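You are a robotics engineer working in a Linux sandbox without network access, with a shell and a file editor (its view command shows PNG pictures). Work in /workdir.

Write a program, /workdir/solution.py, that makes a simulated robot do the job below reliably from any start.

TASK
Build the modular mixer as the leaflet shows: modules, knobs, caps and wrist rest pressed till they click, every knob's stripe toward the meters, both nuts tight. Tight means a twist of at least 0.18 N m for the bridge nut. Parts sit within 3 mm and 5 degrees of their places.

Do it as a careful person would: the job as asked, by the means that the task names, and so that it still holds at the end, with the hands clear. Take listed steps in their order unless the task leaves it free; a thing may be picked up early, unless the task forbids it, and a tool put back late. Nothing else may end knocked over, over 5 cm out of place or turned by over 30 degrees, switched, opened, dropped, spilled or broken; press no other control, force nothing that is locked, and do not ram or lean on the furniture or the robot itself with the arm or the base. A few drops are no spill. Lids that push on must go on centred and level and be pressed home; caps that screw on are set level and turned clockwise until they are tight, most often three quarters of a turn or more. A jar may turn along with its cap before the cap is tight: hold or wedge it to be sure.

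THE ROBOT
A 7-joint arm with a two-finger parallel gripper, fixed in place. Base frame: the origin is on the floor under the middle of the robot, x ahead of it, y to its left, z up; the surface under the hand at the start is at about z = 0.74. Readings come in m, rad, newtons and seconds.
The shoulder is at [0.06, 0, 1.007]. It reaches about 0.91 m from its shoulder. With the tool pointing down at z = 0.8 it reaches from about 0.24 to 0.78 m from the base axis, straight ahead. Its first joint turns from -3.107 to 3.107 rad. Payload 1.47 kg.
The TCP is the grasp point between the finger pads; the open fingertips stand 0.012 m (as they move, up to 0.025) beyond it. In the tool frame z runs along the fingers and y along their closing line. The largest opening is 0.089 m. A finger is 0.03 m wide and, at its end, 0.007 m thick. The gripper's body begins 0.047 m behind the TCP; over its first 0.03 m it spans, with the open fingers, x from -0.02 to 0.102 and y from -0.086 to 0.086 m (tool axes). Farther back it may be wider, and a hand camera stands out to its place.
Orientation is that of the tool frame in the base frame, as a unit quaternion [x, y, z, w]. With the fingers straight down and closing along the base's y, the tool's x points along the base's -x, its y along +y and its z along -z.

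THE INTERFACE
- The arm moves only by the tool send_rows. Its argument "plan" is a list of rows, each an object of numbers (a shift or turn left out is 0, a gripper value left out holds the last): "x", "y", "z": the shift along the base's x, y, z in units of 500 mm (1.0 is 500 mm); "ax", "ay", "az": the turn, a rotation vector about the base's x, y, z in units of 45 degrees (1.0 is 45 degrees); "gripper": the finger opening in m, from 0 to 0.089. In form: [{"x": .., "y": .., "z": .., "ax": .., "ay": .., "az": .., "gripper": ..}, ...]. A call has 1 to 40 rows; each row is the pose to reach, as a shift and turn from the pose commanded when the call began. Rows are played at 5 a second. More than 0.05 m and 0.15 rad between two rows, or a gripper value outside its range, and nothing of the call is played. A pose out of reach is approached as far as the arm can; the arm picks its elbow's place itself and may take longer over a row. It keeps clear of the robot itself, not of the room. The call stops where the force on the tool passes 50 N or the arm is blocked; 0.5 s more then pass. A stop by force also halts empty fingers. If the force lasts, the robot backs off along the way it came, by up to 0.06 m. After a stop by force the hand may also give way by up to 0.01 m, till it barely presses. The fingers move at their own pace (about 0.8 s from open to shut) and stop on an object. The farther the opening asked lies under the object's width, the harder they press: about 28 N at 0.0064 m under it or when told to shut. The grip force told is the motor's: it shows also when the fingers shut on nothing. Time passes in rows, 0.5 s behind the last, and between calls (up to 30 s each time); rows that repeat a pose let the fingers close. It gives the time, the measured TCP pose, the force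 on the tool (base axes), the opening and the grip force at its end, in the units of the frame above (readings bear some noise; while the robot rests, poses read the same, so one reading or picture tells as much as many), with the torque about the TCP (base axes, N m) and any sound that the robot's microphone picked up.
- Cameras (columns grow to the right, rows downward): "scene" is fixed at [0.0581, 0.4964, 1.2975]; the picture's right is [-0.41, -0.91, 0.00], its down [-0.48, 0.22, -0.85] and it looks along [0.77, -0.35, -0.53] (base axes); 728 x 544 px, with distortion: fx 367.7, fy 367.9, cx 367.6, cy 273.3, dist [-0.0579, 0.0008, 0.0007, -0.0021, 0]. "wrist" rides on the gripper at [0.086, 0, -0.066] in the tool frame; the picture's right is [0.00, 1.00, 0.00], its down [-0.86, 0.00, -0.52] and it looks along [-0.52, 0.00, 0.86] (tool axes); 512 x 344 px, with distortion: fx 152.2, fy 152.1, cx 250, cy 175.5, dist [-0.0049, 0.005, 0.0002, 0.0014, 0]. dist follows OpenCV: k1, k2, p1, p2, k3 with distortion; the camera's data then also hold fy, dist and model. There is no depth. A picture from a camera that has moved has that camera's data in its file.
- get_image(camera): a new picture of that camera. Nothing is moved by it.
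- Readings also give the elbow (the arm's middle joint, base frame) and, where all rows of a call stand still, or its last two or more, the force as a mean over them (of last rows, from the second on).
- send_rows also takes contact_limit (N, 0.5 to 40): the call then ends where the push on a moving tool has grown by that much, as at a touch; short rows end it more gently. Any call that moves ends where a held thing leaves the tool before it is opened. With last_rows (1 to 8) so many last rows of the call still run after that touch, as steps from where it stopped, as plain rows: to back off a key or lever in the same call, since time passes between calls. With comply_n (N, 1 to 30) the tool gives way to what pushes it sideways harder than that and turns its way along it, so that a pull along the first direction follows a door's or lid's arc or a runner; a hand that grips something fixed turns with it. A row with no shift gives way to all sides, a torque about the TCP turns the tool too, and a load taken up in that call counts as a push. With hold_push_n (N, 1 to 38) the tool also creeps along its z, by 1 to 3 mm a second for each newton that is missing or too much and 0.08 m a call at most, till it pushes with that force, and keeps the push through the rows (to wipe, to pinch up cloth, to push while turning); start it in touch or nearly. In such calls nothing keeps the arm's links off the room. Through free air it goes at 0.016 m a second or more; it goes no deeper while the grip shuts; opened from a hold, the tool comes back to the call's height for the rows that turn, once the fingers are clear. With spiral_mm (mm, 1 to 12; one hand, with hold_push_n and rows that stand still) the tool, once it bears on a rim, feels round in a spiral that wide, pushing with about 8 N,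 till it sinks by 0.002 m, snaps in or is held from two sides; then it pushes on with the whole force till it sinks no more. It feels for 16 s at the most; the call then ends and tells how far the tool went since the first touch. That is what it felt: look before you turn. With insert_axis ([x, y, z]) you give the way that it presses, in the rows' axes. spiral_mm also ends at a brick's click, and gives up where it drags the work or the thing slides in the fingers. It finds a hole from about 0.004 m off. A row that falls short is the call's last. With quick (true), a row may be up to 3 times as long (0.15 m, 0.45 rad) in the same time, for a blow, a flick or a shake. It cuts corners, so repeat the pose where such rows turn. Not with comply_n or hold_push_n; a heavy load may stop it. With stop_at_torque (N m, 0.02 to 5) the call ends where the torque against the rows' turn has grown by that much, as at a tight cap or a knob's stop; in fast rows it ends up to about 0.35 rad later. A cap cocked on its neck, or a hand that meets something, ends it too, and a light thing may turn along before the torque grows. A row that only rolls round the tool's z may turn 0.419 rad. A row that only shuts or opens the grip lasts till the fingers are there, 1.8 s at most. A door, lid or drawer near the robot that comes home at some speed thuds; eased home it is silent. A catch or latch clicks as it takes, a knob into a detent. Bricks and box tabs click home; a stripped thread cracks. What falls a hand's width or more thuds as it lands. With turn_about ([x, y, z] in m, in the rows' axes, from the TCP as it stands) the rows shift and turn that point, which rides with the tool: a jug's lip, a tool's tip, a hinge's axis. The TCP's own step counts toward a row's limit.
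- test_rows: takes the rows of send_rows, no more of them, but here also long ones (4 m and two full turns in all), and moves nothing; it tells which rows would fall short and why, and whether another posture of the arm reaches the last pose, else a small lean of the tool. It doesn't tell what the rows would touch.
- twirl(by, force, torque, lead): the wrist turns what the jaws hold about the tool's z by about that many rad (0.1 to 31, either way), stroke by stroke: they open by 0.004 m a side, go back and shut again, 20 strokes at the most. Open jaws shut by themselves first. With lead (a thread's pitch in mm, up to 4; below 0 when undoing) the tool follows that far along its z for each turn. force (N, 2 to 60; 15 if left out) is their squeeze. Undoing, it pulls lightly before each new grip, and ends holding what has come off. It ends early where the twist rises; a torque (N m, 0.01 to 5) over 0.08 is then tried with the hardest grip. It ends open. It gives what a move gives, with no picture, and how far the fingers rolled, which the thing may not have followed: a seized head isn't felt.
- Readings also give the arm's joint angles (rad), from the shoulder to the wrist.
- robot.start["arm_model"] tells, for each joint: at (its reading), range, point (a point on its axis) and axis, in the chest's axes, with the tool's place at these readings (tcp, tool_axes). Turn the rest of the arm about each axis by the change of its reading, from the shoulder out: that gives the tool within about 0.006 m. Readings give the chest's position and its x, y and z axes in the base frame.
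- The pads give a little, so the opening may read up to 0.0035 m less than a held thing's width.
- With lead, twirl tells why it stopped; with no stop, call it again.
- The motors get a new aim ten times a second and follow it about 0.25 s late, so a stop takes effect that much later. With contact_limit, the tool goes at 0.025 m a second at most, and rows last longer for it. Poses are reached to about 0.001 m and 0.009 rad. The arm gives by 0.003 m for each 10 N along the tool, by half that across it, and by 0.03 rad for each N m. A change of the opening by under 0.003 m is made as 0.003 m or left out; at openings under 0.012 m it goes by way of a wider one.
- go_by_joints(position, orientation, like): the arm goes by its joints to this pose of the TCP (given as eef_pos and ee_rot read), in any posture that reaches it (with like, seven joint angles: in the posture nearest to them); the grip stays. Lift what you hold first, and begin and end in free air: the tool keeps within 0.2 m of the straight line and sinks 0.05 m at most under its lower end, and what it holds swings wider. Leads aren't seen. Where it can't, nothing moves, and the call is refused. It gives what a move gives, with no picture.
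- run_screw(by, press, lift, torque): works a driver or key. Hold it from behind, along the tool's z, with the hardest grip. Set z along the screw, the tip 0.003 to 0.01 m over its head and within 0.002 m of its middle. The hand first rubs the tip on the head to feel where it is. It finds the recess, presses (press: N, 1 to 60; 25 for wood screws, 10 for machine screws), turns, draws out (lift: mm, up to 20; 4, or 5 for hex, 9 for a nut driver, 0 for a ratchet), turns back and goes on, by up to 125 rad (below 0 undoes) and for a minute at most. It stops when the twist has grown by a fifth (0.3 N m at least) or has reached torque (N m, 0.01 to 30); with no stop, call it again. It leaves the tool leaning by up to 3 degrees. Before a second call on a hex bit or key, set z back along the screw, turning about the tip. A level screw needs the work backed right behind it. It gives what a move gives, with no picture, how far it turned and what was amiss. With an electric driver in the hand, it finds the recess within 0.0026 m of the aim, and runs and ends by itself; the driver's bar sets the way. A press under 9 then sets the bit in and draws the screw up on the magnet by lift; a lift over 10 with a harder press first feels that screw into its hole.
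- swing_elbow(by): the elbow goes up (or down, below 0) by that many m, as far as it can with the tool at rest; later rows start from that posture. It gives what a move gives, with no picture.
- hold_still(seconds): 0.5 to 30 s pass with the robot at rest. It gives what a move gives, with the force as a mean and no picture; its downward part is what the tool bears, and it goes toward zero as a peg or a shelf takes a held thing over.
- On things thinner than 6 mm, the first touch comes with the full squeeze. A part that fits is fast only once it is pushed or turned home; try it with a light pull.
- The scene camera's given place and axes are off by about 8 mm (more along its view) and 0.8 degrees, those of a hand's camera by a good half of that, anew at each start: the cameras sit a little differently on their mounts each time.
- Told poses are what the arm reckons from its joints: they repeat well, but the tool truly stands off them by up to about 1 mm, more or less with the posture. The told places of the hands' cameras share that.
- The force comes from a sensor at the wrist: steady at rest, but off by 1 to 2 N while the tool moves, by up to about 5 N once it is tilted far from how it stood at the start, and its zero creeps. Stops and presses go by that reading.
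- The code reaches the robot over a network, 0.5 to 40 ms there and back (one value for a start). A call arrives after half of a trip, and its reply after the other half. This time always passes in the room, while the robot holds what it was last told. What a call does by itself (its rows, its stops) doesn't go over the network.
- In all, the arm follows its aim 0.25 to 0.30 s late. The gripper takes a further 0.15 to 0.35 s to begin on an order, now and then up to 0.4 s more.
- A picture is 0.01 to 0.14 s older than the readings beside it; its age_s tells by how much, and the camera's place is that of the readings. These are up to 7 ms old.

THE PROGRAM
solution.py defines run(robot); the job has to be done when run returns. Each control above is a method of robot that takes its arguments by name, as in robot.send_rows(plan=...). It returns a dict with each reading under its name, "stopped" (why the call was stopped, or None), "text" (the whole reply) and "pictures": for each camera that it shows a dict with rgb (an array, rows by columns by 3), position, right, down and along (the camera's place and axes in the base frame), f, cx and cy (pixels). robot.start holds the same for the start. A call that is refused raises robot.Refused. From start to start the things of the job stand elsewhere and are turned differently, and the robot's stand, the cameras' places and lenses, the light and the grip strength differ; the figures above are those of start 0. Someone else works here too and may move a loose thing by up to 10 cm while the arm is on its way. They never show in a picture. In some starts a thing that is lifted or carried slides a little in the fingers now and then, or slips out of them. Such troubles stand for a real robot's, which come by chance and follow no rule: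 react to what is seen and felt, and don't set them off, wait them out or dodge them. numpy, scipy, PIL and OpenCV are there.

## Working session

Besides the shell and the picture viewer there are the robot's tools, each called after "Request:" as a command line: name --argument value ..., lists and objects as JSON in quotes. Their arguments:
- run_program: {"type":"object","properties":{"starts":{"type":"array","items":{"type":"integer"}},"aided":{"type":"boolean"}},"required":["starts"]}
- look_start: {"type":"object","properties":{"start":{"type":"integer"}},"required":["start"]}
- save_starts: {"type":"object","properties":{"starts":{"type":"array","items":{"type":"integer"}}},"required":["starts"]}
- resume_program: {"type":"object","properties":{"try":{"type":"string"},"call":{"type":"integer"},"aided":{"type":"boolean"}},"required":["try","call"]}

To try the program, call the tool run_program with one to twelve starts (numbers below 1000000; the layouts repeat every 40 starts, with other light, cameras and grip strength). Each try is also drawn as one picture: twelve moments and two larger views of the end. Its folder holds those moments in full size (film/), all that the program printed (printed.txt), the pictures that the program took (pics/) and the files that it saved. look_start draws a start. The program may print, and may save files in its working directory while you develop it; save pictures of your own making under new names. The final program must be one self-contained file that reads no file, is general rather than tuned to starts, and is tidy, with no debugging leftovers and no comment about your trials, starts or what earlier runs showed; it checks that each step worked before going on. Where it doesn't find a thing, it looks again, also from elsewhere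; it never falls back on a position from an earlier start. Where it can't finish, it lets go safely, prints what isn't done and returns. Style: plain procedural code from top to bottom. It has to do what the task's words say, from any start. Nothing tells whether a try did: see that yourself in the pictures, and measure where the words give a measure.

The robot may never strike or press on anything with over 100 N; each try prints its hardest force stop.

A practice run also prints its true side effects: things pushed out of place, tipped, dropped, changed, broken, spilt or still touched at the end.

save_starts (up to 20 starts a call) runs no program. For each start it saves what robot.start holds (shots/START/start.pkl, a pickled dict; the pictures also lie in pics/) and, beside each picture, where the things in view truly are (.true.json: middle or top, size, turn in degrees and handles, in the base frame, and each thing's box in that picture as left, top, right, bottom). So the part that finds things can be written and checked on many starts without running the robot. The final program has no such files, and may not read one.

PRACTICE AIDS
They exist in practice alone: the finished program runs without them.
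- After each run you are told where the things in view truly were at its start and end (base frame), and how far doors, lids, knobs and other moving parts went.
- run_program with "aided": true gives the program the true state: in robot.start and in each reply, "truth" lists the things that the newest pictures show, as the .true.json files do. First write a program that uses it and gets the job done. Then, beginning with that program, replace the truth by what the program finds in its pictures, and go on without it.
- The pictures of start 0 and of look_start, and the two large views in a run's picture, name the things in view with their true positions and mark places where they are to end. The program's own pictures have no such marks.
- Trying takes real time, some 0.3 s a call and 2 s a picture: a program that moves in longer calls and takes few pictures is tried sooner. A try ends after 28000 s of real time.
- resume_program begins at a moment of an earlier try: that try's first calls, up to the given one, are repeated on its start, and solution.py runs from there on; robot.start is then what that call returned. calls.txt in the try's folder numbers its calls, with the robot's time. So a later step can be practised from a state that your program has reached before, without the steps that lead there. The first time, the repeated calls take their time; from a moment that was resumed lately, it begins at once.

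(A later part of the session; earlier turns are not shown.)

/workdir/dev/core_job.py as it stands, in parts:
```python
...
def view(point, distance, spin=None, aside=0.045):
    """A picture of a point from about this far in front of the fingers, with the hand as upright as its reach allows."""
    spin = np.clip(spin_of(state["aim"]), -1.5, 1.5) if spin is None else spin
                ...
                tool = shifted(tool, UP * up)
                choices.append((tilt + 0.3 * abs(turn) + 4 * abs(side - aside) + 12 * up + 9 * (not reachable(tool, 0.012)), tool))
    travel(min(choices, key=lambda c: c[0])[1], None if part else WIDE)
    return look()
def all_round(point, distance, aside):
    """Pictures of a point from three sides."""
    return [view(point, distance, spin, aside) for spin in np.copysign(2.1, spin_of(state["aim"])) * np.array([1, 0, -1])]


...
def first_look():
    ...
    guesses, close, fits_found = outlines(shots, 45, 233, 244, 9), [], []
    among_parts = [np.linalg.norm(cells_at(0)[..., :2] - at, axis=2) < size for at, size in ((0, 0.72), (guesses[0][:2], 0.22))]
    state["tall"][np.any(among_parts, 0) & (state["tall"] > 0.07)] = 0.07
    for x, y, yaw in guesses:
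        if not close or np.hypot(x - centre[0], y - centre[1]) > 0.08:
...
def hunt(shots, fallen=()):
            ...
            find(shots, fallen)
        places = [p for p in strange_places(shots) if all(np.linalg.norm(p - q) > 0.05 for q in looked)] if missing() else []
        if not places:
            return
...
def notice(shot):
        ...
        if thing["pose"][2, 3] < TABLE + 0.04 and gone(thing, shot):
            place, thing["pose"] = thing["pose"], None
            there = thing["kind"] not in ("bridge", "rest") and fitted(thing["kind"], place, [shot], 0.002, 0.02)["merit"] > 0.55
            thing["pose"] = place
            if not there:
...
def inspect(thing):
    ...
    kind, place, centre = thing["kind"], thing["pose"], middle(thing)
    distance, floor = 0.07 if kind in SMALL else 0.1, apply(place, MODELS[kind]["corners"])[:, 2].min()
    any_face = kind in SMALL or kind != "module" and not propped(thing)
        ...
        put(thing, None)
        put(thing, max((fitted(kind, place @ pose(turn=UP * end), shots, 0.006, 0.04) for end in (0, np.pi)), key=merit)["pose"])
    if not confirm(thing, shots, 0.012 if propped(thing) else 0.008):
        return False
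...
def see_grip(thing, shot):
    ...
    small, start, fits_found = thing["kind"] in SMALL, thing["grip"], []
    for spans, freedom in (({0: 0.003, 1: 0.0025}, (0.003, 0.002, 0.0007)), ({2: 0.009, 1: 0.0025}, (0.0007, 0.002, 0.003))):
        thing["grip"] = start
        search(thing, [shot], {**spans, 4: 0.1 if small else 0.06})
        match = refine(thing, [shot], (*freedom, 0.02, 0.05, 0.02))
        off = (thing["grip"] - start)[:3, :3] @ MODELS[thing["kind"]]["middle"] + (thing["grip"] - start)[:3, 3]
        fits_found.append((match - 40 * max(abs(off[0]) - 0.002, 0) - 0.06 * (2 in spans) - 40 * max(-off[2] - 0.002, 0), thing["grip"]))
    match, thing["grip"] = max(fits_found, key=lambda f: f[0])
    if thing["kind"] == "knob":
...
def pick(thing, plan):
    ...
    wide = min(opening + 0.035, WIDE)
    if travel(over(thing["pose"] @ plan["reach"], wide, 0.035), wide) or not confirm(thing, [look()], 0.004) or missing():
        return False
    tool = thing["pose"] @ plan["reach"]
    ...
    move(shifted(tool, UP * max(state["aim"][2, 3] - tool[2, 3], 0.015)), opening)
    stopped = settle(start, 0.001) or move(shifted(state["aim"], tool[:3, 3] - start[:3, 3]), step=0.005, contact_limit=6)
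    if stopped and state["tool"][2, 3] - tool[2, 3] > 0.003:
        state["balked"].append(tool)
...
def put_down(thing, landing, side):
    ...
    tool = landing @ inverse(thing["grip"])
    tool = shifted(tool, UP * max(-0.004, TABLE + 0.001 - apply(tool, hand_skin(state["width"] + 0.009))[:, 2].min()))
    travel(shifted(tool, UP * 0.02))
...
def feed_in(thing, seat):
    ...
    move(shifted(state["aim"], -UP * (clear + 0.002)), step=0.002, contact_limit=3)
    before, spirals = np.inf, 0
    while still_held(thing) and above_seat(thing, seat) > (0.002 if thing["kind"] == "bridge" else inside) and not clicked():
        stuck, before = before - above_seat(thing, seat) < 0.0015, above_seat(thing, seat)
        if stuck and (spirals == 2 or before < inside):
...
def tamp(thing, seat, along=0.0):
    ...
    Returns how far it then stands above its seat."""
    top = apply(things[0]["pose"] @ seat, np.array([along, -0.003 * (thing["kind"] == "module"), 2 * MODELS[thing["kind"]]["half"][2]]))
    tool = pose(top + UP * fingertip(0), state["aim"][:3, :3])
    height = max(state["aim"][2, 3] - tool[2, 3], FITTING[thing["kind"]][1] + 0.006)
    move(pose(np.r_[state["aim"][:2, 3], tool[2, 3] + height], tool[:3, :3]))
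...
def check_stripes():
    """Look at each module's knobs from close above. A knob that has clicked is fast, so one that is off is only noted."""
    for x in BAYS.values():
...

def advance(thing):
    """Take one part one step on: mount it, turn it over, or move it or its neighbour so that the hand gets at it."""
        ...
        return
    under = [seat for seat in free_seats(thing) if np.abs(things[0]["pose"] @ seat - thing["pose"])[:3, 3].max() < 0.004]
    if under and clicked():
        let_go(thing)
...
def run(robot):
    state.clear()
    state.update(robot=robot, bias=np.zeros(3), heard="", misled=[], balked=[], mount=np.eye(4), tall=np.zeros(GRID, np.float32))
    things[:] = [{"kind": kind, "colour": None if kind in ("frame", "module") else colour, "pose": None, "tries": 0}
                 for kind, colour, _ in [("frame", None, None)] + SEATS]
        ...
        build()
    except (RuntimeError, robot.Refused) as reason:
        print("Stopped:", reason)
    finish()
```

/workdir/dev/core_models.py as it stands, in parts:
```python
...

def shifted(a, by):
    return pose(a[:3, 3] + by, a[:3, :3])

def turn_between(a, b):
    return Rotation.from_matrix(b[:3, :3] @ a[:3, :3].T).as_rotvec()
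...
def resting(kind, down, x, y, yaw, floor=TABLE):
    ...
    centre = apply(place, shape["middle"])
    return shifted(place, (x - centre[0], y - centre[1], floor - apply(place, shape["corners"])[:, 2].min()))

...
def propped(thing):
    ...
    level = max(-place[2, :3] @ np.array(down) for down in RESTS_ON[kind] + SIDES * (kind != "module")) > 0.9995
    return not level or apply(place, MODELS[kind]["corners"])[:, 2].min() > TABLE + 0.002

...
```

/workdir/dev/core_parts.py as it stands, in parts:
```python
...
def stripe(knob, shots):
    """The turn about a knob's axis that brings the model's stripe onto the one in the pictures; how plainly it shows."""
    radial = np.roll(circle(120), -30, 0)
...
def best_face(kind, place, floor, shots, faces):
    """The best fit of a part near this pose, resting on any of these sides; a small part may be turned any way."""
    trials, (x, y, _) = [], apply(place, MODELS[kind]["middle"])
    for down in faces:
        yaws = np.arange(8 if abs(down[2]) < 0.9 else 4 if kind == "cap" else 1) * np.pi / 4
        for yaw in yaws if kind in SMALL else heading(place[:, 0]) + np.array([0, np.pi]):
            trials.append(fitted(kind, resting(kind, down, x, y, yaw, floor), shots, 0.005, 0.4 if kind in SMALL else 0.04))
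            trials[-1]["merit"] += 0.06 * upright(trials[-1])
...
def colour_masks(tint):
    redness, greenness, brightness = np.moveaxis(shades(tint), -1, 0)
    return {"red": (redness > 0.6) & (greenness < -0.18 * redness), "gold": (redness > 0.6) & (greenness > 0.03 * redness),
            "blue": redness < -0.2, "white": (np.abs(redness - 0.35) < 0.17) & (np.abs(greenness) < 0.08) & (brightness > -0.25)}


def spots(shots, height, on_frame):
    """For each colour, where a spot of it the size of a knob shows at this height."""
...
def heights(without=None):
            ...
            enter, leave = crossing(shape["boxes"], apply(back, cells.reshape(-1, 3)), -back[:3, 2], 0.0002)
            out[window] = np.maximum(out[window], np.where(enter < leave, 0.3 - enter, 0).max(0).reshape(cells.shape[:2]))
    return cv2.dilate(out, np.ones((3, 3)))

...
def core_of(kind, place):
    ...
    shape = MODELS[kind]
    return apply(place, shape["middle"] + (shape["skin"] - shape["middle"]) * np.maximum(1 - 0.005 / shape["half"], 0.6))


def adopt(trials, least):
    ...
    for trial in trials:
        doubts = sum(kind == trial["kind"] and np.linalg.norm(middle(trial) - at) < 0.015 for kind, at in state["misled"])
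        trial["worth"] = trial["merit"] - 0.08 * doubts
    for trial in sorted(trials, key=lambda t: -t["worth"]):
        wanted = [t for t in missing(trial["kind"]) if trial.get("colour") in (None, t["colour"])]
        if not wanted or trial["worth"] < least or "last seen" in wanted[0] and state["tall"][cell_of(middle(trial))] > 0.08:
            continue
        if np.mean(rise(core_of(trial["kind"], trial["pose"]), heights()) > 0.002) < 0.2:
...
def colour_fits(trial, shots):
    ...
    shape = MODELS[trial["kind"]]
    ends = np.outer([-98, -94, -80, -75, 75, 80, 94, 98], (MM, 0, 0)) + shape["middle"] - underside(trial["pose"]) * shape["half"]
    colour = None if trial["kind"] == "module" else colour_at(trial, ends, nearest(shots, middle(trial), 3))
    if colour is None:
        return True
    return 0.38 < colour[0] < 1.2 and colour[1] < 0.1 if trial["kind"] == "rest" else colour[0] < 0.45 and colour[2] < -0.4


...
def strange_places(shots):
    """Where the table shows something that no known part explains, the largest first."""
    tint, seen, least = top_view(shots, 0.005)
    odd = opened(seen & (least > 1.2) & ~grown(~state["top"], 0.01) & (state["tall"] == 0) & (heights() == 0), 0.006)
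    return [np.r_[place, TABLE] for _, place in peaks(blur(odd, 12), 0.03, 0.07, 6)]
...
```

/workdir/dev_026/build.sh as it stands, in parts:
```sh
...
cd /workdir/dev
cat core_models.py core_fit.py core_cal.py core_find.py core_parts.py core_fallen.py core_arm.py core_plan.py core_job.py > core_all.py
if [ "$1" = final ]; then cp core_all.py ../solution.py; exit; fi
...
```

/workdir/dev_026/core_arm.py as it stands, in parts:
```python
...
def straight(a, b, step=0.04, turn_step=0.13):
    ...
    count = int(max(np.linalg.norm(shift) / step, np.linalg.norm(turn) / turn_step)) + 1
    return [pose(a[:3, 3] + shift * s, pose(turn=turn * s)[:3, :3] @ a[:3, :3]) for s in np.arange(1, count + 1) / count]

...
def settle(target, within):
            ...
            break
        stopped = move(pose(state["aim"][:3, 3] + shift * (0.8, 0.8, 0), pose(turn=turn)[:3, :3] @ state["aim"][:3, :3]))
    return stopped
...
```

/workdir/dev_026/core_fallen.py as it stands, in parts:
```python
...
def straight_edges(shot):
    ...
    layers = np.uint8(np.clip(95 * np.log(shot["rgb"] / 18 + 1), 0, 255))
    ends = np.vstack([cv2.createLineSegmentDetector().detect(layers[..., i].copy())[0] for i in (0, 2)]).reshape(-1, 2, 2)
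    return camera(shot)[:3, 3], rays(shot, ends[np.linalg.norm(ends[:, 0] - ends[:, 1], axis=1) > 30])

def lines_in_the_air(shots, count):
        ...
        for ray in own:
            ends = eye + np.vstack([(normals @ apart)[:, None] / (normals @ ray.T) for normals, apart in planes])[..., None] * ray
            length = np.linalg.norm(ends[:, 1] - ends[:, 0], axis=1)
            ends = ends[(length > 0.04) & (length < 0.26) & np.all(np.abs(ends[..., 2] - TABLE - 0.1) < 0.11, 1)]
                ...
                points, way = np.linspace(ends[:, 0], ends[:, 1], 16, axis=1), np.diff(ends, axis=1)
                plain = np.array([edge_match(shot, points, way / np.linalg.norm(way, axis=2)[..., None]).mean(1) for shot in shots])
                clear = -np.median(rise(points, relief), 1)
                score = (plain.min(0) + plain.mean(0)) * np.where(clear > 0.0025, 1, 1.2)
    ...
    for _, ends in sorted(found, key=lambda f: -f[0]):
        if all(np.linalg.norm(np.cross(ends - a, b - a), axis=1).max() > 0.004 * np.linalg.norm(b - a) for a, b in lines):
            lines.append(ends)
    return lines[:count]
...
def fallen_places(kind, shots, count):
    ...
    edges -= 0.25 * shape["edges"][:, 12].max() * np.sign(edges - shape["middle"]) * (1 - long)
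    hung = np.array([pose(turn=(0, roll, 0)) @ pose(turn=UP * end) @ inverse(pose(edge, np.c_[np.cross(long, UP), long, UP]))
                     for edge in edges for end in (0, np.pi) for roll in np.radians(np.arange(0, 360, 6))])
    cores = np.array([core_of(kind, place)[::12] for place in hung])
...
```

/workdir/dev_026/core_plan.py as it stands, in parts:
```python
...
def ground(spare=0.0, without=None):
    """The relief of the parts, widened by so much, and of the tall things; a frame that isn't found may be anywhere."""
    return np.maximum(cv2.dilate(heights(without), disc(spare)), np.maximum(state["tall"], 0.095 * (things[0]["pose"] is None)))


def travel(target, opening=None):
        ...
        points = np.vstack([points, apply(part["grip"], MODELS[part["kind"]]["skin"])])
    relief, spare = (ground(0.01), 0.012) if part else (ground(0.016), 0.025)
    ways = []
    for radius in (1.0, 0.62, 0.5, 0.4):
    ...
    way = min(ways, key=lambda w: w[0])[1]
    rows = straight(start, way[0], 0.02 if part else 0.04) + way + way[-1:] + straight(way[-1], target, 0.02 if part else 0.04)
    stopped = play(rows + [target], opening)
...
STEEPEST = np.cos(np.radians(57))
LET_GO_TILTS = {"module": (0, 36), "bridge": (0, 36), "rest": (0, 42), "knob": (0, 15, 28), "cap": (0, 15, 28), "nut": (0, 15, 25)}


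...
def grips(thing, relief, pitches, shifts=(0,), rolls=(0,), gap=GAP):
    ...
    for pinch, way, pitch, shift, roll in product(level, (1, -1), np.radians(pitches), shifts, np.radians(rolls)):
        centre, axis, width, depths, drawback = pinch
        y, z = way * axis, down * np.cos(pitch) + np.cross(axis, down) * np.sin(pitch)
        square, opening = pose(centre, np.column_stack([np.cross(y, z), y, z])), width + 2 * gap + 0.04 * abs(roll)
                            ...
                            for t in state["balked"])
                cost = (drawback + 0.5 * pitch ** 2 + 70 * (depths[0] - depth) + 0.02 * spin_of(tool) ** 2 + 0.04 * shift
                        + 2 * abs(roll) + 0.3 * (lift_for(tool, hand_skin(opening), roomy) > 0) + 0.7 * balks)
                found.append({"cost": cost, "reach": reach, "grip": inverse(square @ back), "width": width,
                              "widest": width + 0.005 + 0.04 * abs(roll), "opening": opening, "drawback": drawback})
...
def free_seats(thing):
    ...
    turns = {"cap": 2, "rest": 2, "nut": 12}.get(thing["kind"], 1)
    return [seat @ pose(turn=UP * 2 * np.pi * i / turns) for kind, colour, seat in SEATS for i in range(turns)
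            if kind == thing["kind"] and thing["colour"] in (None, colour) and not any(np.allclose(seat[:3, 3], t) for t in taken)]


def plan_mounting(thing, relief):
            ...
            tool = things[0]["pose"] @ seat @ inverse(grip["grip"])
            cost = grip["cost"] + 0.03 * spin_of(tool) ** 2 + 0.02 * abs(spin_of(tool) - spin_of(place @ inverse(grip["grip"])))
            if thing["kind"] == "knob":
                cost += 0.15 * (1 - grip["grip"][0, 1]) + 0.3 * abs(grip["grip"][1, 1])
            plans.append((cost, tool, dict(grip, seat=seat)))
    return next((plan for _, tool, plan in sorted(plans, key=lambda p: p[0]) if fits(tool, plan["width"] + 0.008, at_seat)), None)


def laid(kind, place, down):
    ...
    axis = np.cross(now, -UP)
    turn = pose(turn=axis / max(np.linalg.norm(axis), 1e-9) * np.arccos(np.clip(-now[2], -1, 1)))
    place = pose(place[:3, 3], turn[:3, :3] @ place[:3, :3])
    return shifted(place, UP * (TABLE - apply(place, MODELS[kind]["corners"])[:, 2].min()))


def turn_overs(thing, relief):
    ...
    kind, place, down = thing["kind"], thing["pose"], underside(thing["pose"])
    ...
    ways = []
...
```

```bash
cd /workdir/dev; cat > /tmp/tidy2.py <<'E'
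exec(open('/workdir/dev/sub.py').read())
P='core_parts.py'
sub(P,'''"""The turn about a knob's axis that brings the model's stripe onto the one in the pictures; how plainly it shows."""''',
'''"""The turn about a knob's axis that brings the model's stripe onto the one seen, and how plainly that shows."""''')
sub(P,'''    trials, (x, y, _) = [], apply(place, MODELS[kind]["middle"])
''','''    trials, turn, (x, y, _) = [], 0.4 if kind in SMALL else 0.04, apply(place, MODELS[kind]["middle"])
''')
sub(P,'shots, 0.005, 0.4 if kind in SMALL else 0.04))','shots, 0.005, turn))')
sub(P,'''    return {"red": (redness > 0.6) & (greenness < -0.18 * redness), "gold": (redness > 0.6) & (greenness > 0.03 * redness),
            "blue": redness < -0.2, "white": (np.abs(redness - 0.35) < 0.17) & (np.abs(greenness) < 0.08) & (brightness > -0.25)}
''','''    return {"red": (redness > 0.6) & (greenness < -0.18 * redness),
            "gold": (redness > 0.6) & (greenness > 0.03 * redness),
            "blue": redness < -0.2,
            "white": (np.abs(redness - 0.35) < 0.17) & (np.abs(greenness) < 0.08) & (brightness > -0.25)}
''')
sub(P,'''            out[window] = np.maximum(out[window], np.where(enter < leave, 0.3 - enter, 0).max(0).reshape(cells.shape[:2]))
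''','''            tops = np.where(enter < leave, 0.3 - enter, 0).max(0)
            out[window] = np.maximum(out[window], tops.reshape(cells.shape[:2]))
''')
sub(P,'''    return apply(place, shape["middle"] + (shape["skin"] - shape["middle"]) * np.maximum(1 - 0.005 / shape["half"], 0.6))
''','''    shrink = np.maximum(1 - 0.005 / shape["half"], 0.6)
    return apply(place, shape["middle"] + (shape["skin"] - shape["middle"]) * shrink)
''')
sub(P,'''        doubts = sum(kind == trial["kind"] and np.linalg.norm(middle(trial) - at) < 0.015 for kind, at in state["misled"])
''','''        doubts = sum(np.linalg.norm(middle(trial) - at) < 0.015 for kind, at in state["misled"] if kind == trial["kind"])
''')
sub(P,'''        if not wanted or trial["worth"] < least or "last seen" in wanted[0] and state["tall"][cell_of(middle(trial))] > 0.08:
''','''        among_tall_things = state["tall"][cell_of(middle(trial))] > 0.08
        if not wanted or trial["worth"] < least or "last seen" in wanted[0] and among_tall_things:
''')
sub(P,'''    ends = np.outer([-98, -94, -80, -75, 75, 80, 94, 98], (MM, 0, 0)) + shape["middle"] - underside(trial["pose"]) * shape["half"]
''','''    top = shape["middle"] - underside(trial["pose"]) * shape["half"]
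    ends = top + np.outer([-98, -94, -80, -75, 75, 80, 94, 98], (MM, 0, 0))
''')
sub(P,'''    return 0.38 < colour[0] < 1.2 and colour[1] < 0.1 if trial["kind"] == "rest" else colour[0] < 0.45 and colour[2] < -0.4
''','''    if trial["kind"] == "rest":
        return 0.38 < colour[0] < 1.2 and colour[1] < 0.1
    return colour[0] < 0.45 and colour[2] < -0.4
''')
sub(P,'''    tint, seen, least = top_view(shots, 0.005)
''','''    _, seen, least = top_view(shots, 0.005)
''')
L='core_fallen.py'
sub(L,'''    ends = np.vstack([cv2.createLineSegmentDetector().detect(layers[..., i].copy())[0] for i in (0, 2)]).reshape(-1, 2, 2)
''','''    ends = [cv2.createLineSegmentDetector().detect(layers[..., i].copy())[0] for i in (0, 2)]
    ends = np.vstack([np.zeros((0, 2, 2))] + [e.reshape(-1, 2, 2) for e in ends if e is not None])
''')
sub(L,'''            ends = eye + np.vstack([(normals @ apart)[:, None] / (normals @ ray.T) for normals, apart in planes])[..., None] * ray
''','''            depths = np.vstack([(normals @ apart)[:, None] / (normals @ ray.T) for normals, apart in planes])
            ends = eye + depths[..., None] * ray
''')
sub(L,'''                plain = np.array([edge_match(shot, points, way / np.linalg.norm(way, axis=2)[..., None]).mean(1) for shot in shots])
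''','''                unit = way / np.linalg.norm(way, axis=2)[..., None]
                plain = np.array([edge_match(shot, points, unit).mean(1) for shot in shots])
''')
sub(L,'''        if all(np.linalg.norm(np.cross(ends - a, b - a), axis=1).max() > 0.004 * np.linalg.norm(b - a) for a, b in lines):
''','''        apart = [np.linalg.norm(np.cross(ends - a, b - a), axis=1).max() / np.linalg.norm(b - a) for a, b in lines]
        if min(apart, default=1) > 0.004:
''')
sub(L,'''    hung = np.array([pose(turn=(0, roll, 0)) @ pose(turn=UP * end) @ inverse(pose(edge, np.c_[np.cross(long, UP), long, UP]))
''','''    axes = np.c_[np.cross(long, UP), long, UP]
    hung = np.array([pose(turn=(0, roll, 0)) @ pose(turn=UP * end) @ inverse(pose(edge, axes))
''')
M='core_models.py'
sub(M,'''def turn_between(a, b):''','''def nudged(a, shift, turn):
    """The pose shifted, and turned on the spot by a rotation vector."""
    return pose(a[:3, 3] + shift, pose(turn=turn)[:3, :3] @ a[:3, :3])


def turn_between(a, b):''')
A='core_arm.py'
sub(A,'''[pose(a[:3, 3] + shift * s, pose(turn=turn * s)[:3, :3] @ a[:3, :3]) for s in''','''[nudged(a, shift * s, turn * s) for s in''')
sub(A,'''move(pose(state["aim"][:3, 3] + shift * (0.8, 0.8, 0), pose(turn=turn)[:3, :3] @ state["aim"][:3, :3]))''','''move(nudged(state["aim"], shift * (0.8, 0.8, 0), turn))''')
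N='core_plan.py'
sub(N,'''    return np.maximum(cv2.dilate(heights(without), disc(spare)), np.maximum(state["tall"], 0.095 * (things[0]["pose"] is None)))
''','''    least = 0.095 if things[0]["pose"] is None else 0.0
    return np.maximum(cv2.dilate(heights(without), disc(spare)), np.maximum(state["tall"], least))
''')
sub(N,'''    relief, spare = (ground(0.01), 0.012) if part else (ground(0.016), 0.025)
''','''    relief, spare, step = (ground(0.01), 0.012, 0.02) if part else (ground(0.016), 0.025, 0.04)
''')
sub(N,'''straight(start, way[0], 0.02 if part else 0.04) + way + way[-1:] + straight(way[-1], target, 0.02 if part else 0.04)''','''straight(start, way[0], step) + way + way[-1:] + straight(way[-1], target, step)''')
sub(N,'''LET_GO_TILTS = {"module": (0, 36), "bridge": (0, 36), "rest": (0, 42), "knob": (0, 15, 28), "cap": (0, 15, 28), "nut": (0, 15, 25)}
''','''
# How far off level, in degrees, each kind may be let go and still settle on the side meant.
LET_GO_TILTS = {"module": (0, 36), "bridge": (0, 36), "rest": (0, 42),
                "knob": (0, 15, 28), "cap": (0, 15, 28), "nut": (0, 15, 25)}
''')
sub(N,'''        centre, axis, width, depths, drawback = pinch
''','''        if shift > 9 + 12 * abs(pitch):
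            continue
        centre, axis, width, depths, drawback = pinch
''')
sub(N,'''                cost = (drawback + 0.5 * pitch ** 2 + 70 * (depths[0] - depth) + 0.02 * spin_of(tool) ** 2 + 0.04 * shift
                        + 2 * abs(roll) + 0.3 * (lift_for(tool, hand_skin(opening), roomy) > 0) + 0.7 * balks)
''','''                cramped = lift_for(tool, hand_skin(opening), roomy) > 0
                cost = (drawback + 0.5 * pitch ** 2 + 70 * (depths[0] - depth) + 0.02 * spin_of(tool) ** 2
                        + 0.04 * shift + 2 * abs(roll) + 0.3 * cramped + 0.7 * balks)
''')
sub(N,'''    return [seat @ pose(turn=UP * 2 * np.pi * i / turns) for kind, colour, seat in SEATS for i in range(turns)
            if kind == thing["kind"] and thing["colour"] in (None, colour) and not any(np.allclose(seat[:3, 3], t) for t in taken)]
''','''    own = [seat for kind, colour, seat in SEATS if kind == thing["kind"] and thing["colour"] in (None, colour)]
    return [seat @ pose(turn=UP * 2 * np.pi * i / turns) for seat in own for i in range(turns)
            if not any(np.allclose(seat[:3, 3], t) for t in taken)]
''')
sub(N,'''            cost = grip["cost"] + 0.03 * spin_of(tool) ** 2 + 0.02 * abs(spin_of(tool) - spin_of(place @ inverse(grip["grip"])))
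''','''            swing = abs(spin_of(tool) - spin_of(place @ inverse(grip["grip"])))
            cost = grip["cost"] + 0.03 * spin_of(tool) ** 2 + 0.02 * swing
''')
sub(N,'''    return next((plan for _, tool, plan in sorted(plans, key=lambda p: p[0]) if fits(tool, plan["width"] + 0.008, at_seat)), None)
''','''    plans.sort(key=lambda p: p[0])
    return next((plan for _, tool, plan in plans if fits(tool, plan["width"] + 0.008, at_seat)), None)
''')
sub(N,'''    sides = np.array(SIDES[:1] if down[2] < 0.5 else [s for s in SIDES[2:] if MODELS[kind]["half"] @ np.abs(s) < 0.05], float)
    ways = []
''','''    sides = SIDES[:1] if down[2] < 0.5 else [s for s in SIDES[2:] if MODELS[kind]["half"] @ np.abs(s) < 0.05]
    ways = []
''')
sub(N,'        for side in sides:\n','        for side in np.array(sides, float):\n')
sub(N,'''                if -tool[2, 2] > STEEPEST and apply(tool, hand_skin(grip["width"] + 0.008))[:, 2].min() > TABLE + 0.0015:
''','''                if -tool[2, 2] > STEEPEST and lowest(tool, hand_skin(grip["width"] + 0.008)) > 0.0015:
''')
sub(M,'''def shifted(a, by):''','''def lowest(a, points):
    """The height over the table of the lowest of these points."""
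    return apply(a, points)[:, 2].min() - TABLE


def shifted(a, by):''')
sub(M,'''floor - apply(place, shape["corners"])[:, 2].min()))''','''floor - TABLE - lowest(place, shape["corners"])))''')
sub(M,'''    return not level or apply(place, MODELS[kind]["corners"])[:, 2].min() > TABLE + 0.002''','''    return not level or lowest(place, MODELS[kind]["corners"]) > 0.002''')
sub(N,'''    turn = pose(turn=axis / max(np.linalg.norm(axis), 1e-9) * np.arccos(np.clip(-now[2], -1, 1)))
    place = pose(place[:3, 3], turn[:3, :3] @ place[:3, :3])
    return shifted(place, UP * (TABLE - apply(place, MODELS[kind]["corners"])[:, 2].min()))
''','''    place = nudged(place, 0.0, axis / max(np.linalg.norm(axis), 1e-9) * np.arccos(np.clip(-now[2], -1, 1)))
    return shifted(place, -UP * lowest(place, MODELS[kind]["corners"]))
''')
sub(N,'''    side = np.array(max(RESTS_ON[kind] + SIDES, key=lambda d: np.dot(d, -place[2, :3]) + 0.01 * (d in RESTS_ON[kind])), float)
''','''    side = max(RESTS_ON[kind] + SIDES, key=lambda d: np.dot(d, -place[2, :3]) + 0.01 * (d in RESTS_ON[kind]))
    side = np.array(side, float)
''')
sub(N,'''        found = grips(thing, np.minimum(relief, ground(without=thing)), range(-54, 55, 9), shifts=(0, 5, 9, 13, 16), gap=0.003)
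''','''        relief = np.minimum(relief, ground(without=thing))
        found = grips(thing, relief, range(-54, 55, 9), shifts=(0, 5, 9, 13, 16), gap=0.003)
''')
sub(N,'''    radii = np.hypot(*places[:, :2].T)
    costs = np.linalg.norm(places - centre, axis=1) + 2 * np.maximum(np.abs(radii - 0.5) - 0.12, 0)
''','''    out = np.hypot(*places[:, :2].T)
    costs = np.linalg.norm(places - centre, axis=1) + 2 * np.maximum(np.abs(out - 0.5) - 0.12, 0)
''')
J='core_job.py'
sub(J,'''"""A picture of a point from about this far in front of the fingers, with the hand as upright as its reach allows."""''','''"""A picture of a point from about this far in front of the fingers, the hand as upright as its reach allows."""''')
sub(J,'''                choices.append((tilt + 0.3 * abs(turn) + 4 * abs(side - aside) + 12 * up + 9 * (not reachable(tool, 0.012)), tool))
''','''                cost = tilt + 0.3 * abs(turn) + 4 * abs(side - aside) + 12 * up + 9 * (not reachable(tool, 0.012))
                choices.append((cost, tool))
''')
sub(J,'''    return [view(point, distance, spin, aside) for spin in np.copysign(2.1, spin_of(state["aim"])) * np.array([1, 0, -1])]
''','''    first = np.copysign(2.1, spin_of(state["aim"]))
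    return [view(point, distance, spin, aside) for spin in (first, 0.0, -first)]
''')
sub(J,'''    among_parts = [np.linalg.norm(cells_at(0)[..., :2] - at, axis=2) < size for at, size in ((0, 0.72), (guesses[0][:2], 0.22))]
    state["tall"][np.any(among_parts, 0) & (state["tall"] > 0.07)] = 0.07
''','''    among_parts = (radii() < 0.72) | (np.linalg.norm(cells_at(0)[..., :2] - guesses[0][:2], axis=2) < 0.22)
    state["tall"][among_parts & (state["tall"] > 0.07)] = 0.07
''')
sub(J,'''        places = [p for p in strange_places(shots) if all(np.linalg.norm(p - q) > 0.05 for q in looked)] if missing() else []
''','''        places = strange_places(shots) if missing() else []
        places = [p for p in places if all(np.linalg.norm(p - q) > 0.05 for q in looked)]
''')
sub(J,'''            place, thing["pose"] = thing["pose"], None
            there = thing["kind"] not in ("bridge", "rest") and fitted(thing["kind"], place, [shot], 0.002, 0.02)["merit"] > 0.55
''','''            kind, place, thing["pose"] = thing["kind"], thing["pose"], None
            there = kind not in ("bridge", "rest") and merit(fitted(kind, place, [shot], 0.002, 0.02)) > 0.55
''')
sub(J,'''        put(thing, max((fitted(kind, place @ pose(turn=UP * end), shots, 0.006, 0.04) for end in (0, np.pi)), key=merit)["pose"])
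''','''        either_end = [fitted(kind, place @ pose(turn=UP * end), shots, 0.006, 0.04) for end in (0, np.pi)]
        put(thing, max(either_end, key=merit)["pose"])
''')
sub(J,'''0.07 if kind in SMALL else 0.1, apply(place, MODELS[kind]["corners"])[:, 2].min()''','''0.07 if kind in SMALL else 0.1, TABLE + lowest(place, MODELS[kind]["corners"])''')
sub(J,'''    for spans, freedom in (({0: 0.003, 1: 0.0025}, (0.003, 0.002, 0.0007)), ({2: 0.009, 1: 0.0025}, (0.0007, 0.002, 0.003))):
''','''    for spans, freedom in (({0: 0.003}, (0.003, 0.002, 0.0007)), ({2: 0.009}, (0.0007, 0.002, 0.003))):
''')
sub(J,'{**spans, 4: 0.1 if small else 0.06}','{**spans, 1: 0.0025, 4: 0.1 if small else 0.06}')
sub(J,'''        fits_found.append((match - 40 * max(abs(off[0]) - 0.002, 0) - 0.06 * (2 in spans) - 40 * max(-off[2] - 0.002, 0), thing["grip"]))
''','''        doubt = 40 * max(abs(off[0]) - 0.002, 0) + 40 * max(-off[2] - 0.002, 0) + 0.06 * (2 in spans)
        fits_found.append((match - doubt, thing["grip"]))
''')
sub(J,'''    if travel(over(thing["pose"] @ plan["reach"], wide, 0.035), wide) or not confirm(thing, [look()], 0.004) or missing():
''','''    stopped = travel(over(thing["pose"] @ plan["reach"], wide, 0.035), wide)
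    if stopped or not confirm(thing, [look()], 0.004) or missing():
''')
sub(J,'''    stopped = settle(start, 0.001) or move(shifted(state["aim"], tool[:3, 3] - start[:3, 3]), step=0.005, contact_limit=6)
''','''    way_down = tool[:3, 3] - start[:3, 3]
    stopped = settle(start, 0.001) or move(shifted(state["aim"], way_down), step=0.005, contact_limit=6)
''')
sub(J,'''max(-0.004, TABLE + 0.001 - apply(tool, hand_skin(state["width"] + 0.009))[:, 2].min())''','''max(-0.004, 0.001 - lowest(tool, hand_skin(state["width"] + 0.009)))''')
sub(J,'''    before, spirals = np.inf, 0
    while still_held(thing) and above_seat(thing, seat) > (0.002 if thing["kind"] == "bridge" else inside) and not clicked():
''','''    before, spirals, goal = np.inf, 0, 0.002 if thing["kind"] == "bridge" else inside
    while still_held(thing) and above_seat(thing, seat) > goal and not clicked():
''')
sub(J,'''    top = apply(things[0]["pose"] @ seat, np.array([along, -0.003 * (thing["kind"] == "module"), 2 * MODELS[thing["kind"]]["half"][2]]))
    tool = pose(top + UP * fingertip(0), state["aim"][:3, :3])
''','''    top = np.array([along, -0.003 * (thing["kind"] == "module"), 2 * MODELS[thing["kind"]]["half"][2]])
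    tool = pose(apply(things[0]["pose"] @ seat, top) + UP * fingertip(0), state["aim"][:3, :3])
''')
sub(J,'''"""Look at each module's knobs from close above. A knob that has clicked is fast, so one that is off is only noted."""''','''"""Look at each module's knobs from close above. A knob that has clicked is fast: one that is off is only noted."""''')
sub(J,'''    under = [seat for seat in free_seats(thing) if np.abs(things[0]["pose"] @ seat - thing["pose"])[:3, 3].max() < 0.004]
''','''    under = [s for s in free_seats(thing) if np.abs(things[0]["pose"] @ s - thing["pose"])[:3, 3].max() < 0.004]
''')
sub(J,'''    state.update(robot=robot, bias=np.zeros(3), heard="", misled=[], balked=[], mount=np.eye(4), tall=np.zeros(GRID, np.float32))
''','''    state.update(robot=robot, bias=np.zeros(3), mount=np.eye(4), tall=np.zeros(GRID, np.float32),
                 heard="", misled=[], balked=[])
''')
sub(J,'''def advance(thing):''','''# ---------------------------------------------------------------- the job

def advance(thing):''')
E
python3 /tmp/tidy2.py; sh build.sh dev; awk 'length>120 {print FILENAME":"FNR": "$0}' core_parts.py core_fallen.py core_arm.py core_plan.py core_job.py core_models.py core_fit.py core_find.py core_cal.py; python3 lint.py; cat dev/sub.py 2>/dev/null; cat sub.py
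```

```text
core_parts.py:217:         doubts = sum(np.linalg.norm(middle(trial) - at) < 0.015 for kind, at in state["misled"] if kind == trial["kind"])
unused top: ['run']
def sub(f,a,b,c=1):
    f='/workdir/dev/'+f; s=open(f).read(); assert a in s,(f,a); assert c!=1 or s.count(a)==1,('many',f,a); open(f,'w').write(s.replace(a,b))
```

```bash
cd /workdir/dev; cat > /tmp/tidy3.py <<'E'
exec(open('/workdir/dev/sub.py').read())
sub('core_parts.py','''        doubts = sum(np.linalg.norm(middle(trial) - at) < 0.015 for kind, at in state["misled"] if kind == trial["kind"])
        trial["worth"] = trial["merit"] - 0.08 * doubts
''','''        misled = [at for kind, at in state["misled"] if kind == trial["kind"]]
        trial["worth"] = trial["merit"] - 0.08 * sum(np.linalg.norm(middle(trial) - at) < 0.015 for at in misled)
''')
sub('core_job.py','''    except (RuntimeError, robot.Refused) as reason:
''','''    except Exception as reason:
''')
sub('wrap.py','class Capped(Exception): pass','class Capped(BaseException): pass')
sub('wrap.py','for extra in DEV_EXTRA: exec(extra)','''real_build = build
def build():
    try: real_build()
    except Exception: note(traceback.format_exc()); raise
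for extra in DEV_EXTRA: exec(extra)''')
E
python3 /tmp/tidy3.py; sh build.sh dev; python3 lint.py; export OMP_NUM_THREADS=1; cat q5.py; cat p2.py; cat f12.py
```

```text
unused top: ['run']
exec(open('/workdir/dev/sn.py').read())
for a in sys.argv[1:]:
    run,n=a.split(':'); ck(run,int(n)); state['balked']=[]
    for t in loose():
        if not propped(t): continue
        t0=time.time(); r=plan_next(t); print(a,t['kind'],desc(inverse(things[0]['pose'])@t['pose']),end=' ')
        if not r: print('NO PLAN'); continue
        T=t['pose']@r['reach']
        print('cost %.2f w%.0f open %.0f'%(r['cost'],r['width']*1e3,r['opening']*1e3),'tilt %.0f'%np.degrees(np.arccos(min(1,-T[2,2]))),'mid in hand',np.round(1e3*apply(r['grip'],MODELS[t['kind']]['middle']),1),'n',len(moves(t,ground())),'%.0fs'%(time.time()-t0),flush=True)
exec(open('/workdir/dev/sn.py').read())
# p2.py RUN:n ... : plan every loose part at that checkpoint
for a in sys.argv[1:]:
    run,n=a.split(':'); ck(run,int(n)); print(a,'missing',[t['kind'] for t in things if t['pose'] is None])
    for i,t in enumerate(things):
        if not i or t['pose'] is None or 'seat' in t: continue
        t0=time.time(); r=plan_next(t); m=middle(t)
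        if not r: print('  ',i,t['kind'],desc(t['pose']),'r %.3f NONE %.1fs'%(np.hypot(*m[:2]),time.time()-t0)); continue
        T=t['pose']@inverse(r['grip'])
        if 'seat' not in r: print('  ',i,t['kind'],'r %.3f'%np.hypot(*m[:2]),'up' if upright(t) else 'lying','cost %.2f w%.0f tilt %.0f spin %.1f'%(r['cost'],r['width']*1e3,np.degrees(np.arccos(min(1,-T[2,2]))),spin_of(T)),'side',np.round(r['side'],1),'%.1fs'%(time.time()-t0))
exec(open('/workdir/dev/sn.py').read())
for run in sys.argv[1:]:
    f=ck(run,0); n=int(f[-6:-2]); S=snaps(run); shots=[shot_of(S[k]) for k in sorted(S) if k<=n]; old=[t['pose'] for t in things]
    for t in things[1:]: t['pose']=None; t['tries']=0
    t0=time.time(); find(shots)
    tr=S[max(k for k in S if k<=n)]['truth']
    bad=[(t['kind'],desc(t['pose'])) for t in known() if not any(p is not None and np.linalg.norm(p[:3,3]-t['pose'][:3,3])<0.004 and p[:3,2]@t['pose'][:3,2]>0.9 for p in old)]
    print(run,'missing',[t['kind'] for t in missing()],'new',bad,'%.0fs'%(time.time()-t0))
```

```bash
cd /workdir; ls runs | tail -30; df -h /workdir | tail -1
```

```text
020_start198
020_start199
021_start176
022_start176
023_start176
024_start200
024_start201
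024_start202
024_start203
024_start204
024_start205
024_start206
024_start207
024_start208
024_start209
024_start210
024_start211
025_start212
025_start213
025_start214
025_start215
025_start216
025_start217
025_start218
025_start219
025_start220
025_start221
025_start222
025_start223
026_start218
/dev/vda        252G  9.8G   72G  13% /
```

```bash
cd /workdir/dev; export OMP_NUM_THREADS=1; (timeout 500 python3 f12.py 020_start160 025_start219 2>&1 | tail -5) & (for r in 025_start215 025_start221; do n=$(grep -a 'PLAN none' -B6 ../runs/$r/log.txt | grep ADVANCE | head -1 | awk '{print $NF}'); echo $r $n; timeout 250 python3 q5.py $r:$n; done; timeout 200 python3 p2.py 020_start160:0) 2>&1 | tail -20; wait
```

```text
Traceback (most recent call last):
  File "/workdir/dev/f12.py", line 5, in <module>
    t0=time.time(); find(shots)
                    ~~~~^^^^^^^
TypeError: find() missing 1 required positional argument: 'fallen'
025_start215 301
025_start215:301 knob (37.7 5.0 53.9 | 33.3 0.1 -91.9) cost 2.59 w19 open 25 tilt 56 mid in hand [-16.   0.  29.] n 1 2s
025_start221 309
025_start221:309 knob (37.1 12.1 44.7 | 26.9 0.0 -0.0) cost 1.20 w18 open 24 tilt 18 mid in hand [-9.  0. 27.] n 19 4s
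020_start160:0 missing []
   2 module r 0.814 up cost 0.79 w8 tilt 36 spin 1.2 side [ 0.  0. -1.] 1.6s
   3 module r 0.774 up cost 0.25 w8 tilt 12 spin 1.0 side [ 0.  0. -1.] 1.1s
   4 module r 0.835 up cost 0.77 w8 tilt 36 spin 0.9 side [ 0.  0. -1.] 2.2s
   8 knob r 0.819 up cost 0.37 w18 tilt 12 spin -2.7 side [ 0.  0. -1.] 0.9s
   17 bridge r 0.871 up cost 0.20 w36 tilt 36 spin 0.6 side [ 0.  0. -1.] 0.9s
```

```bash
cd /workdir/dev; sed -i 's/find(shots)$/find(shots, ())/' f12.py; export OMP_NUM_THREADS=1; timeout 300 python3 f12.py 020_start160; sh build.sh dev
```

```text
020_start160 missing [] new [] 26s
```

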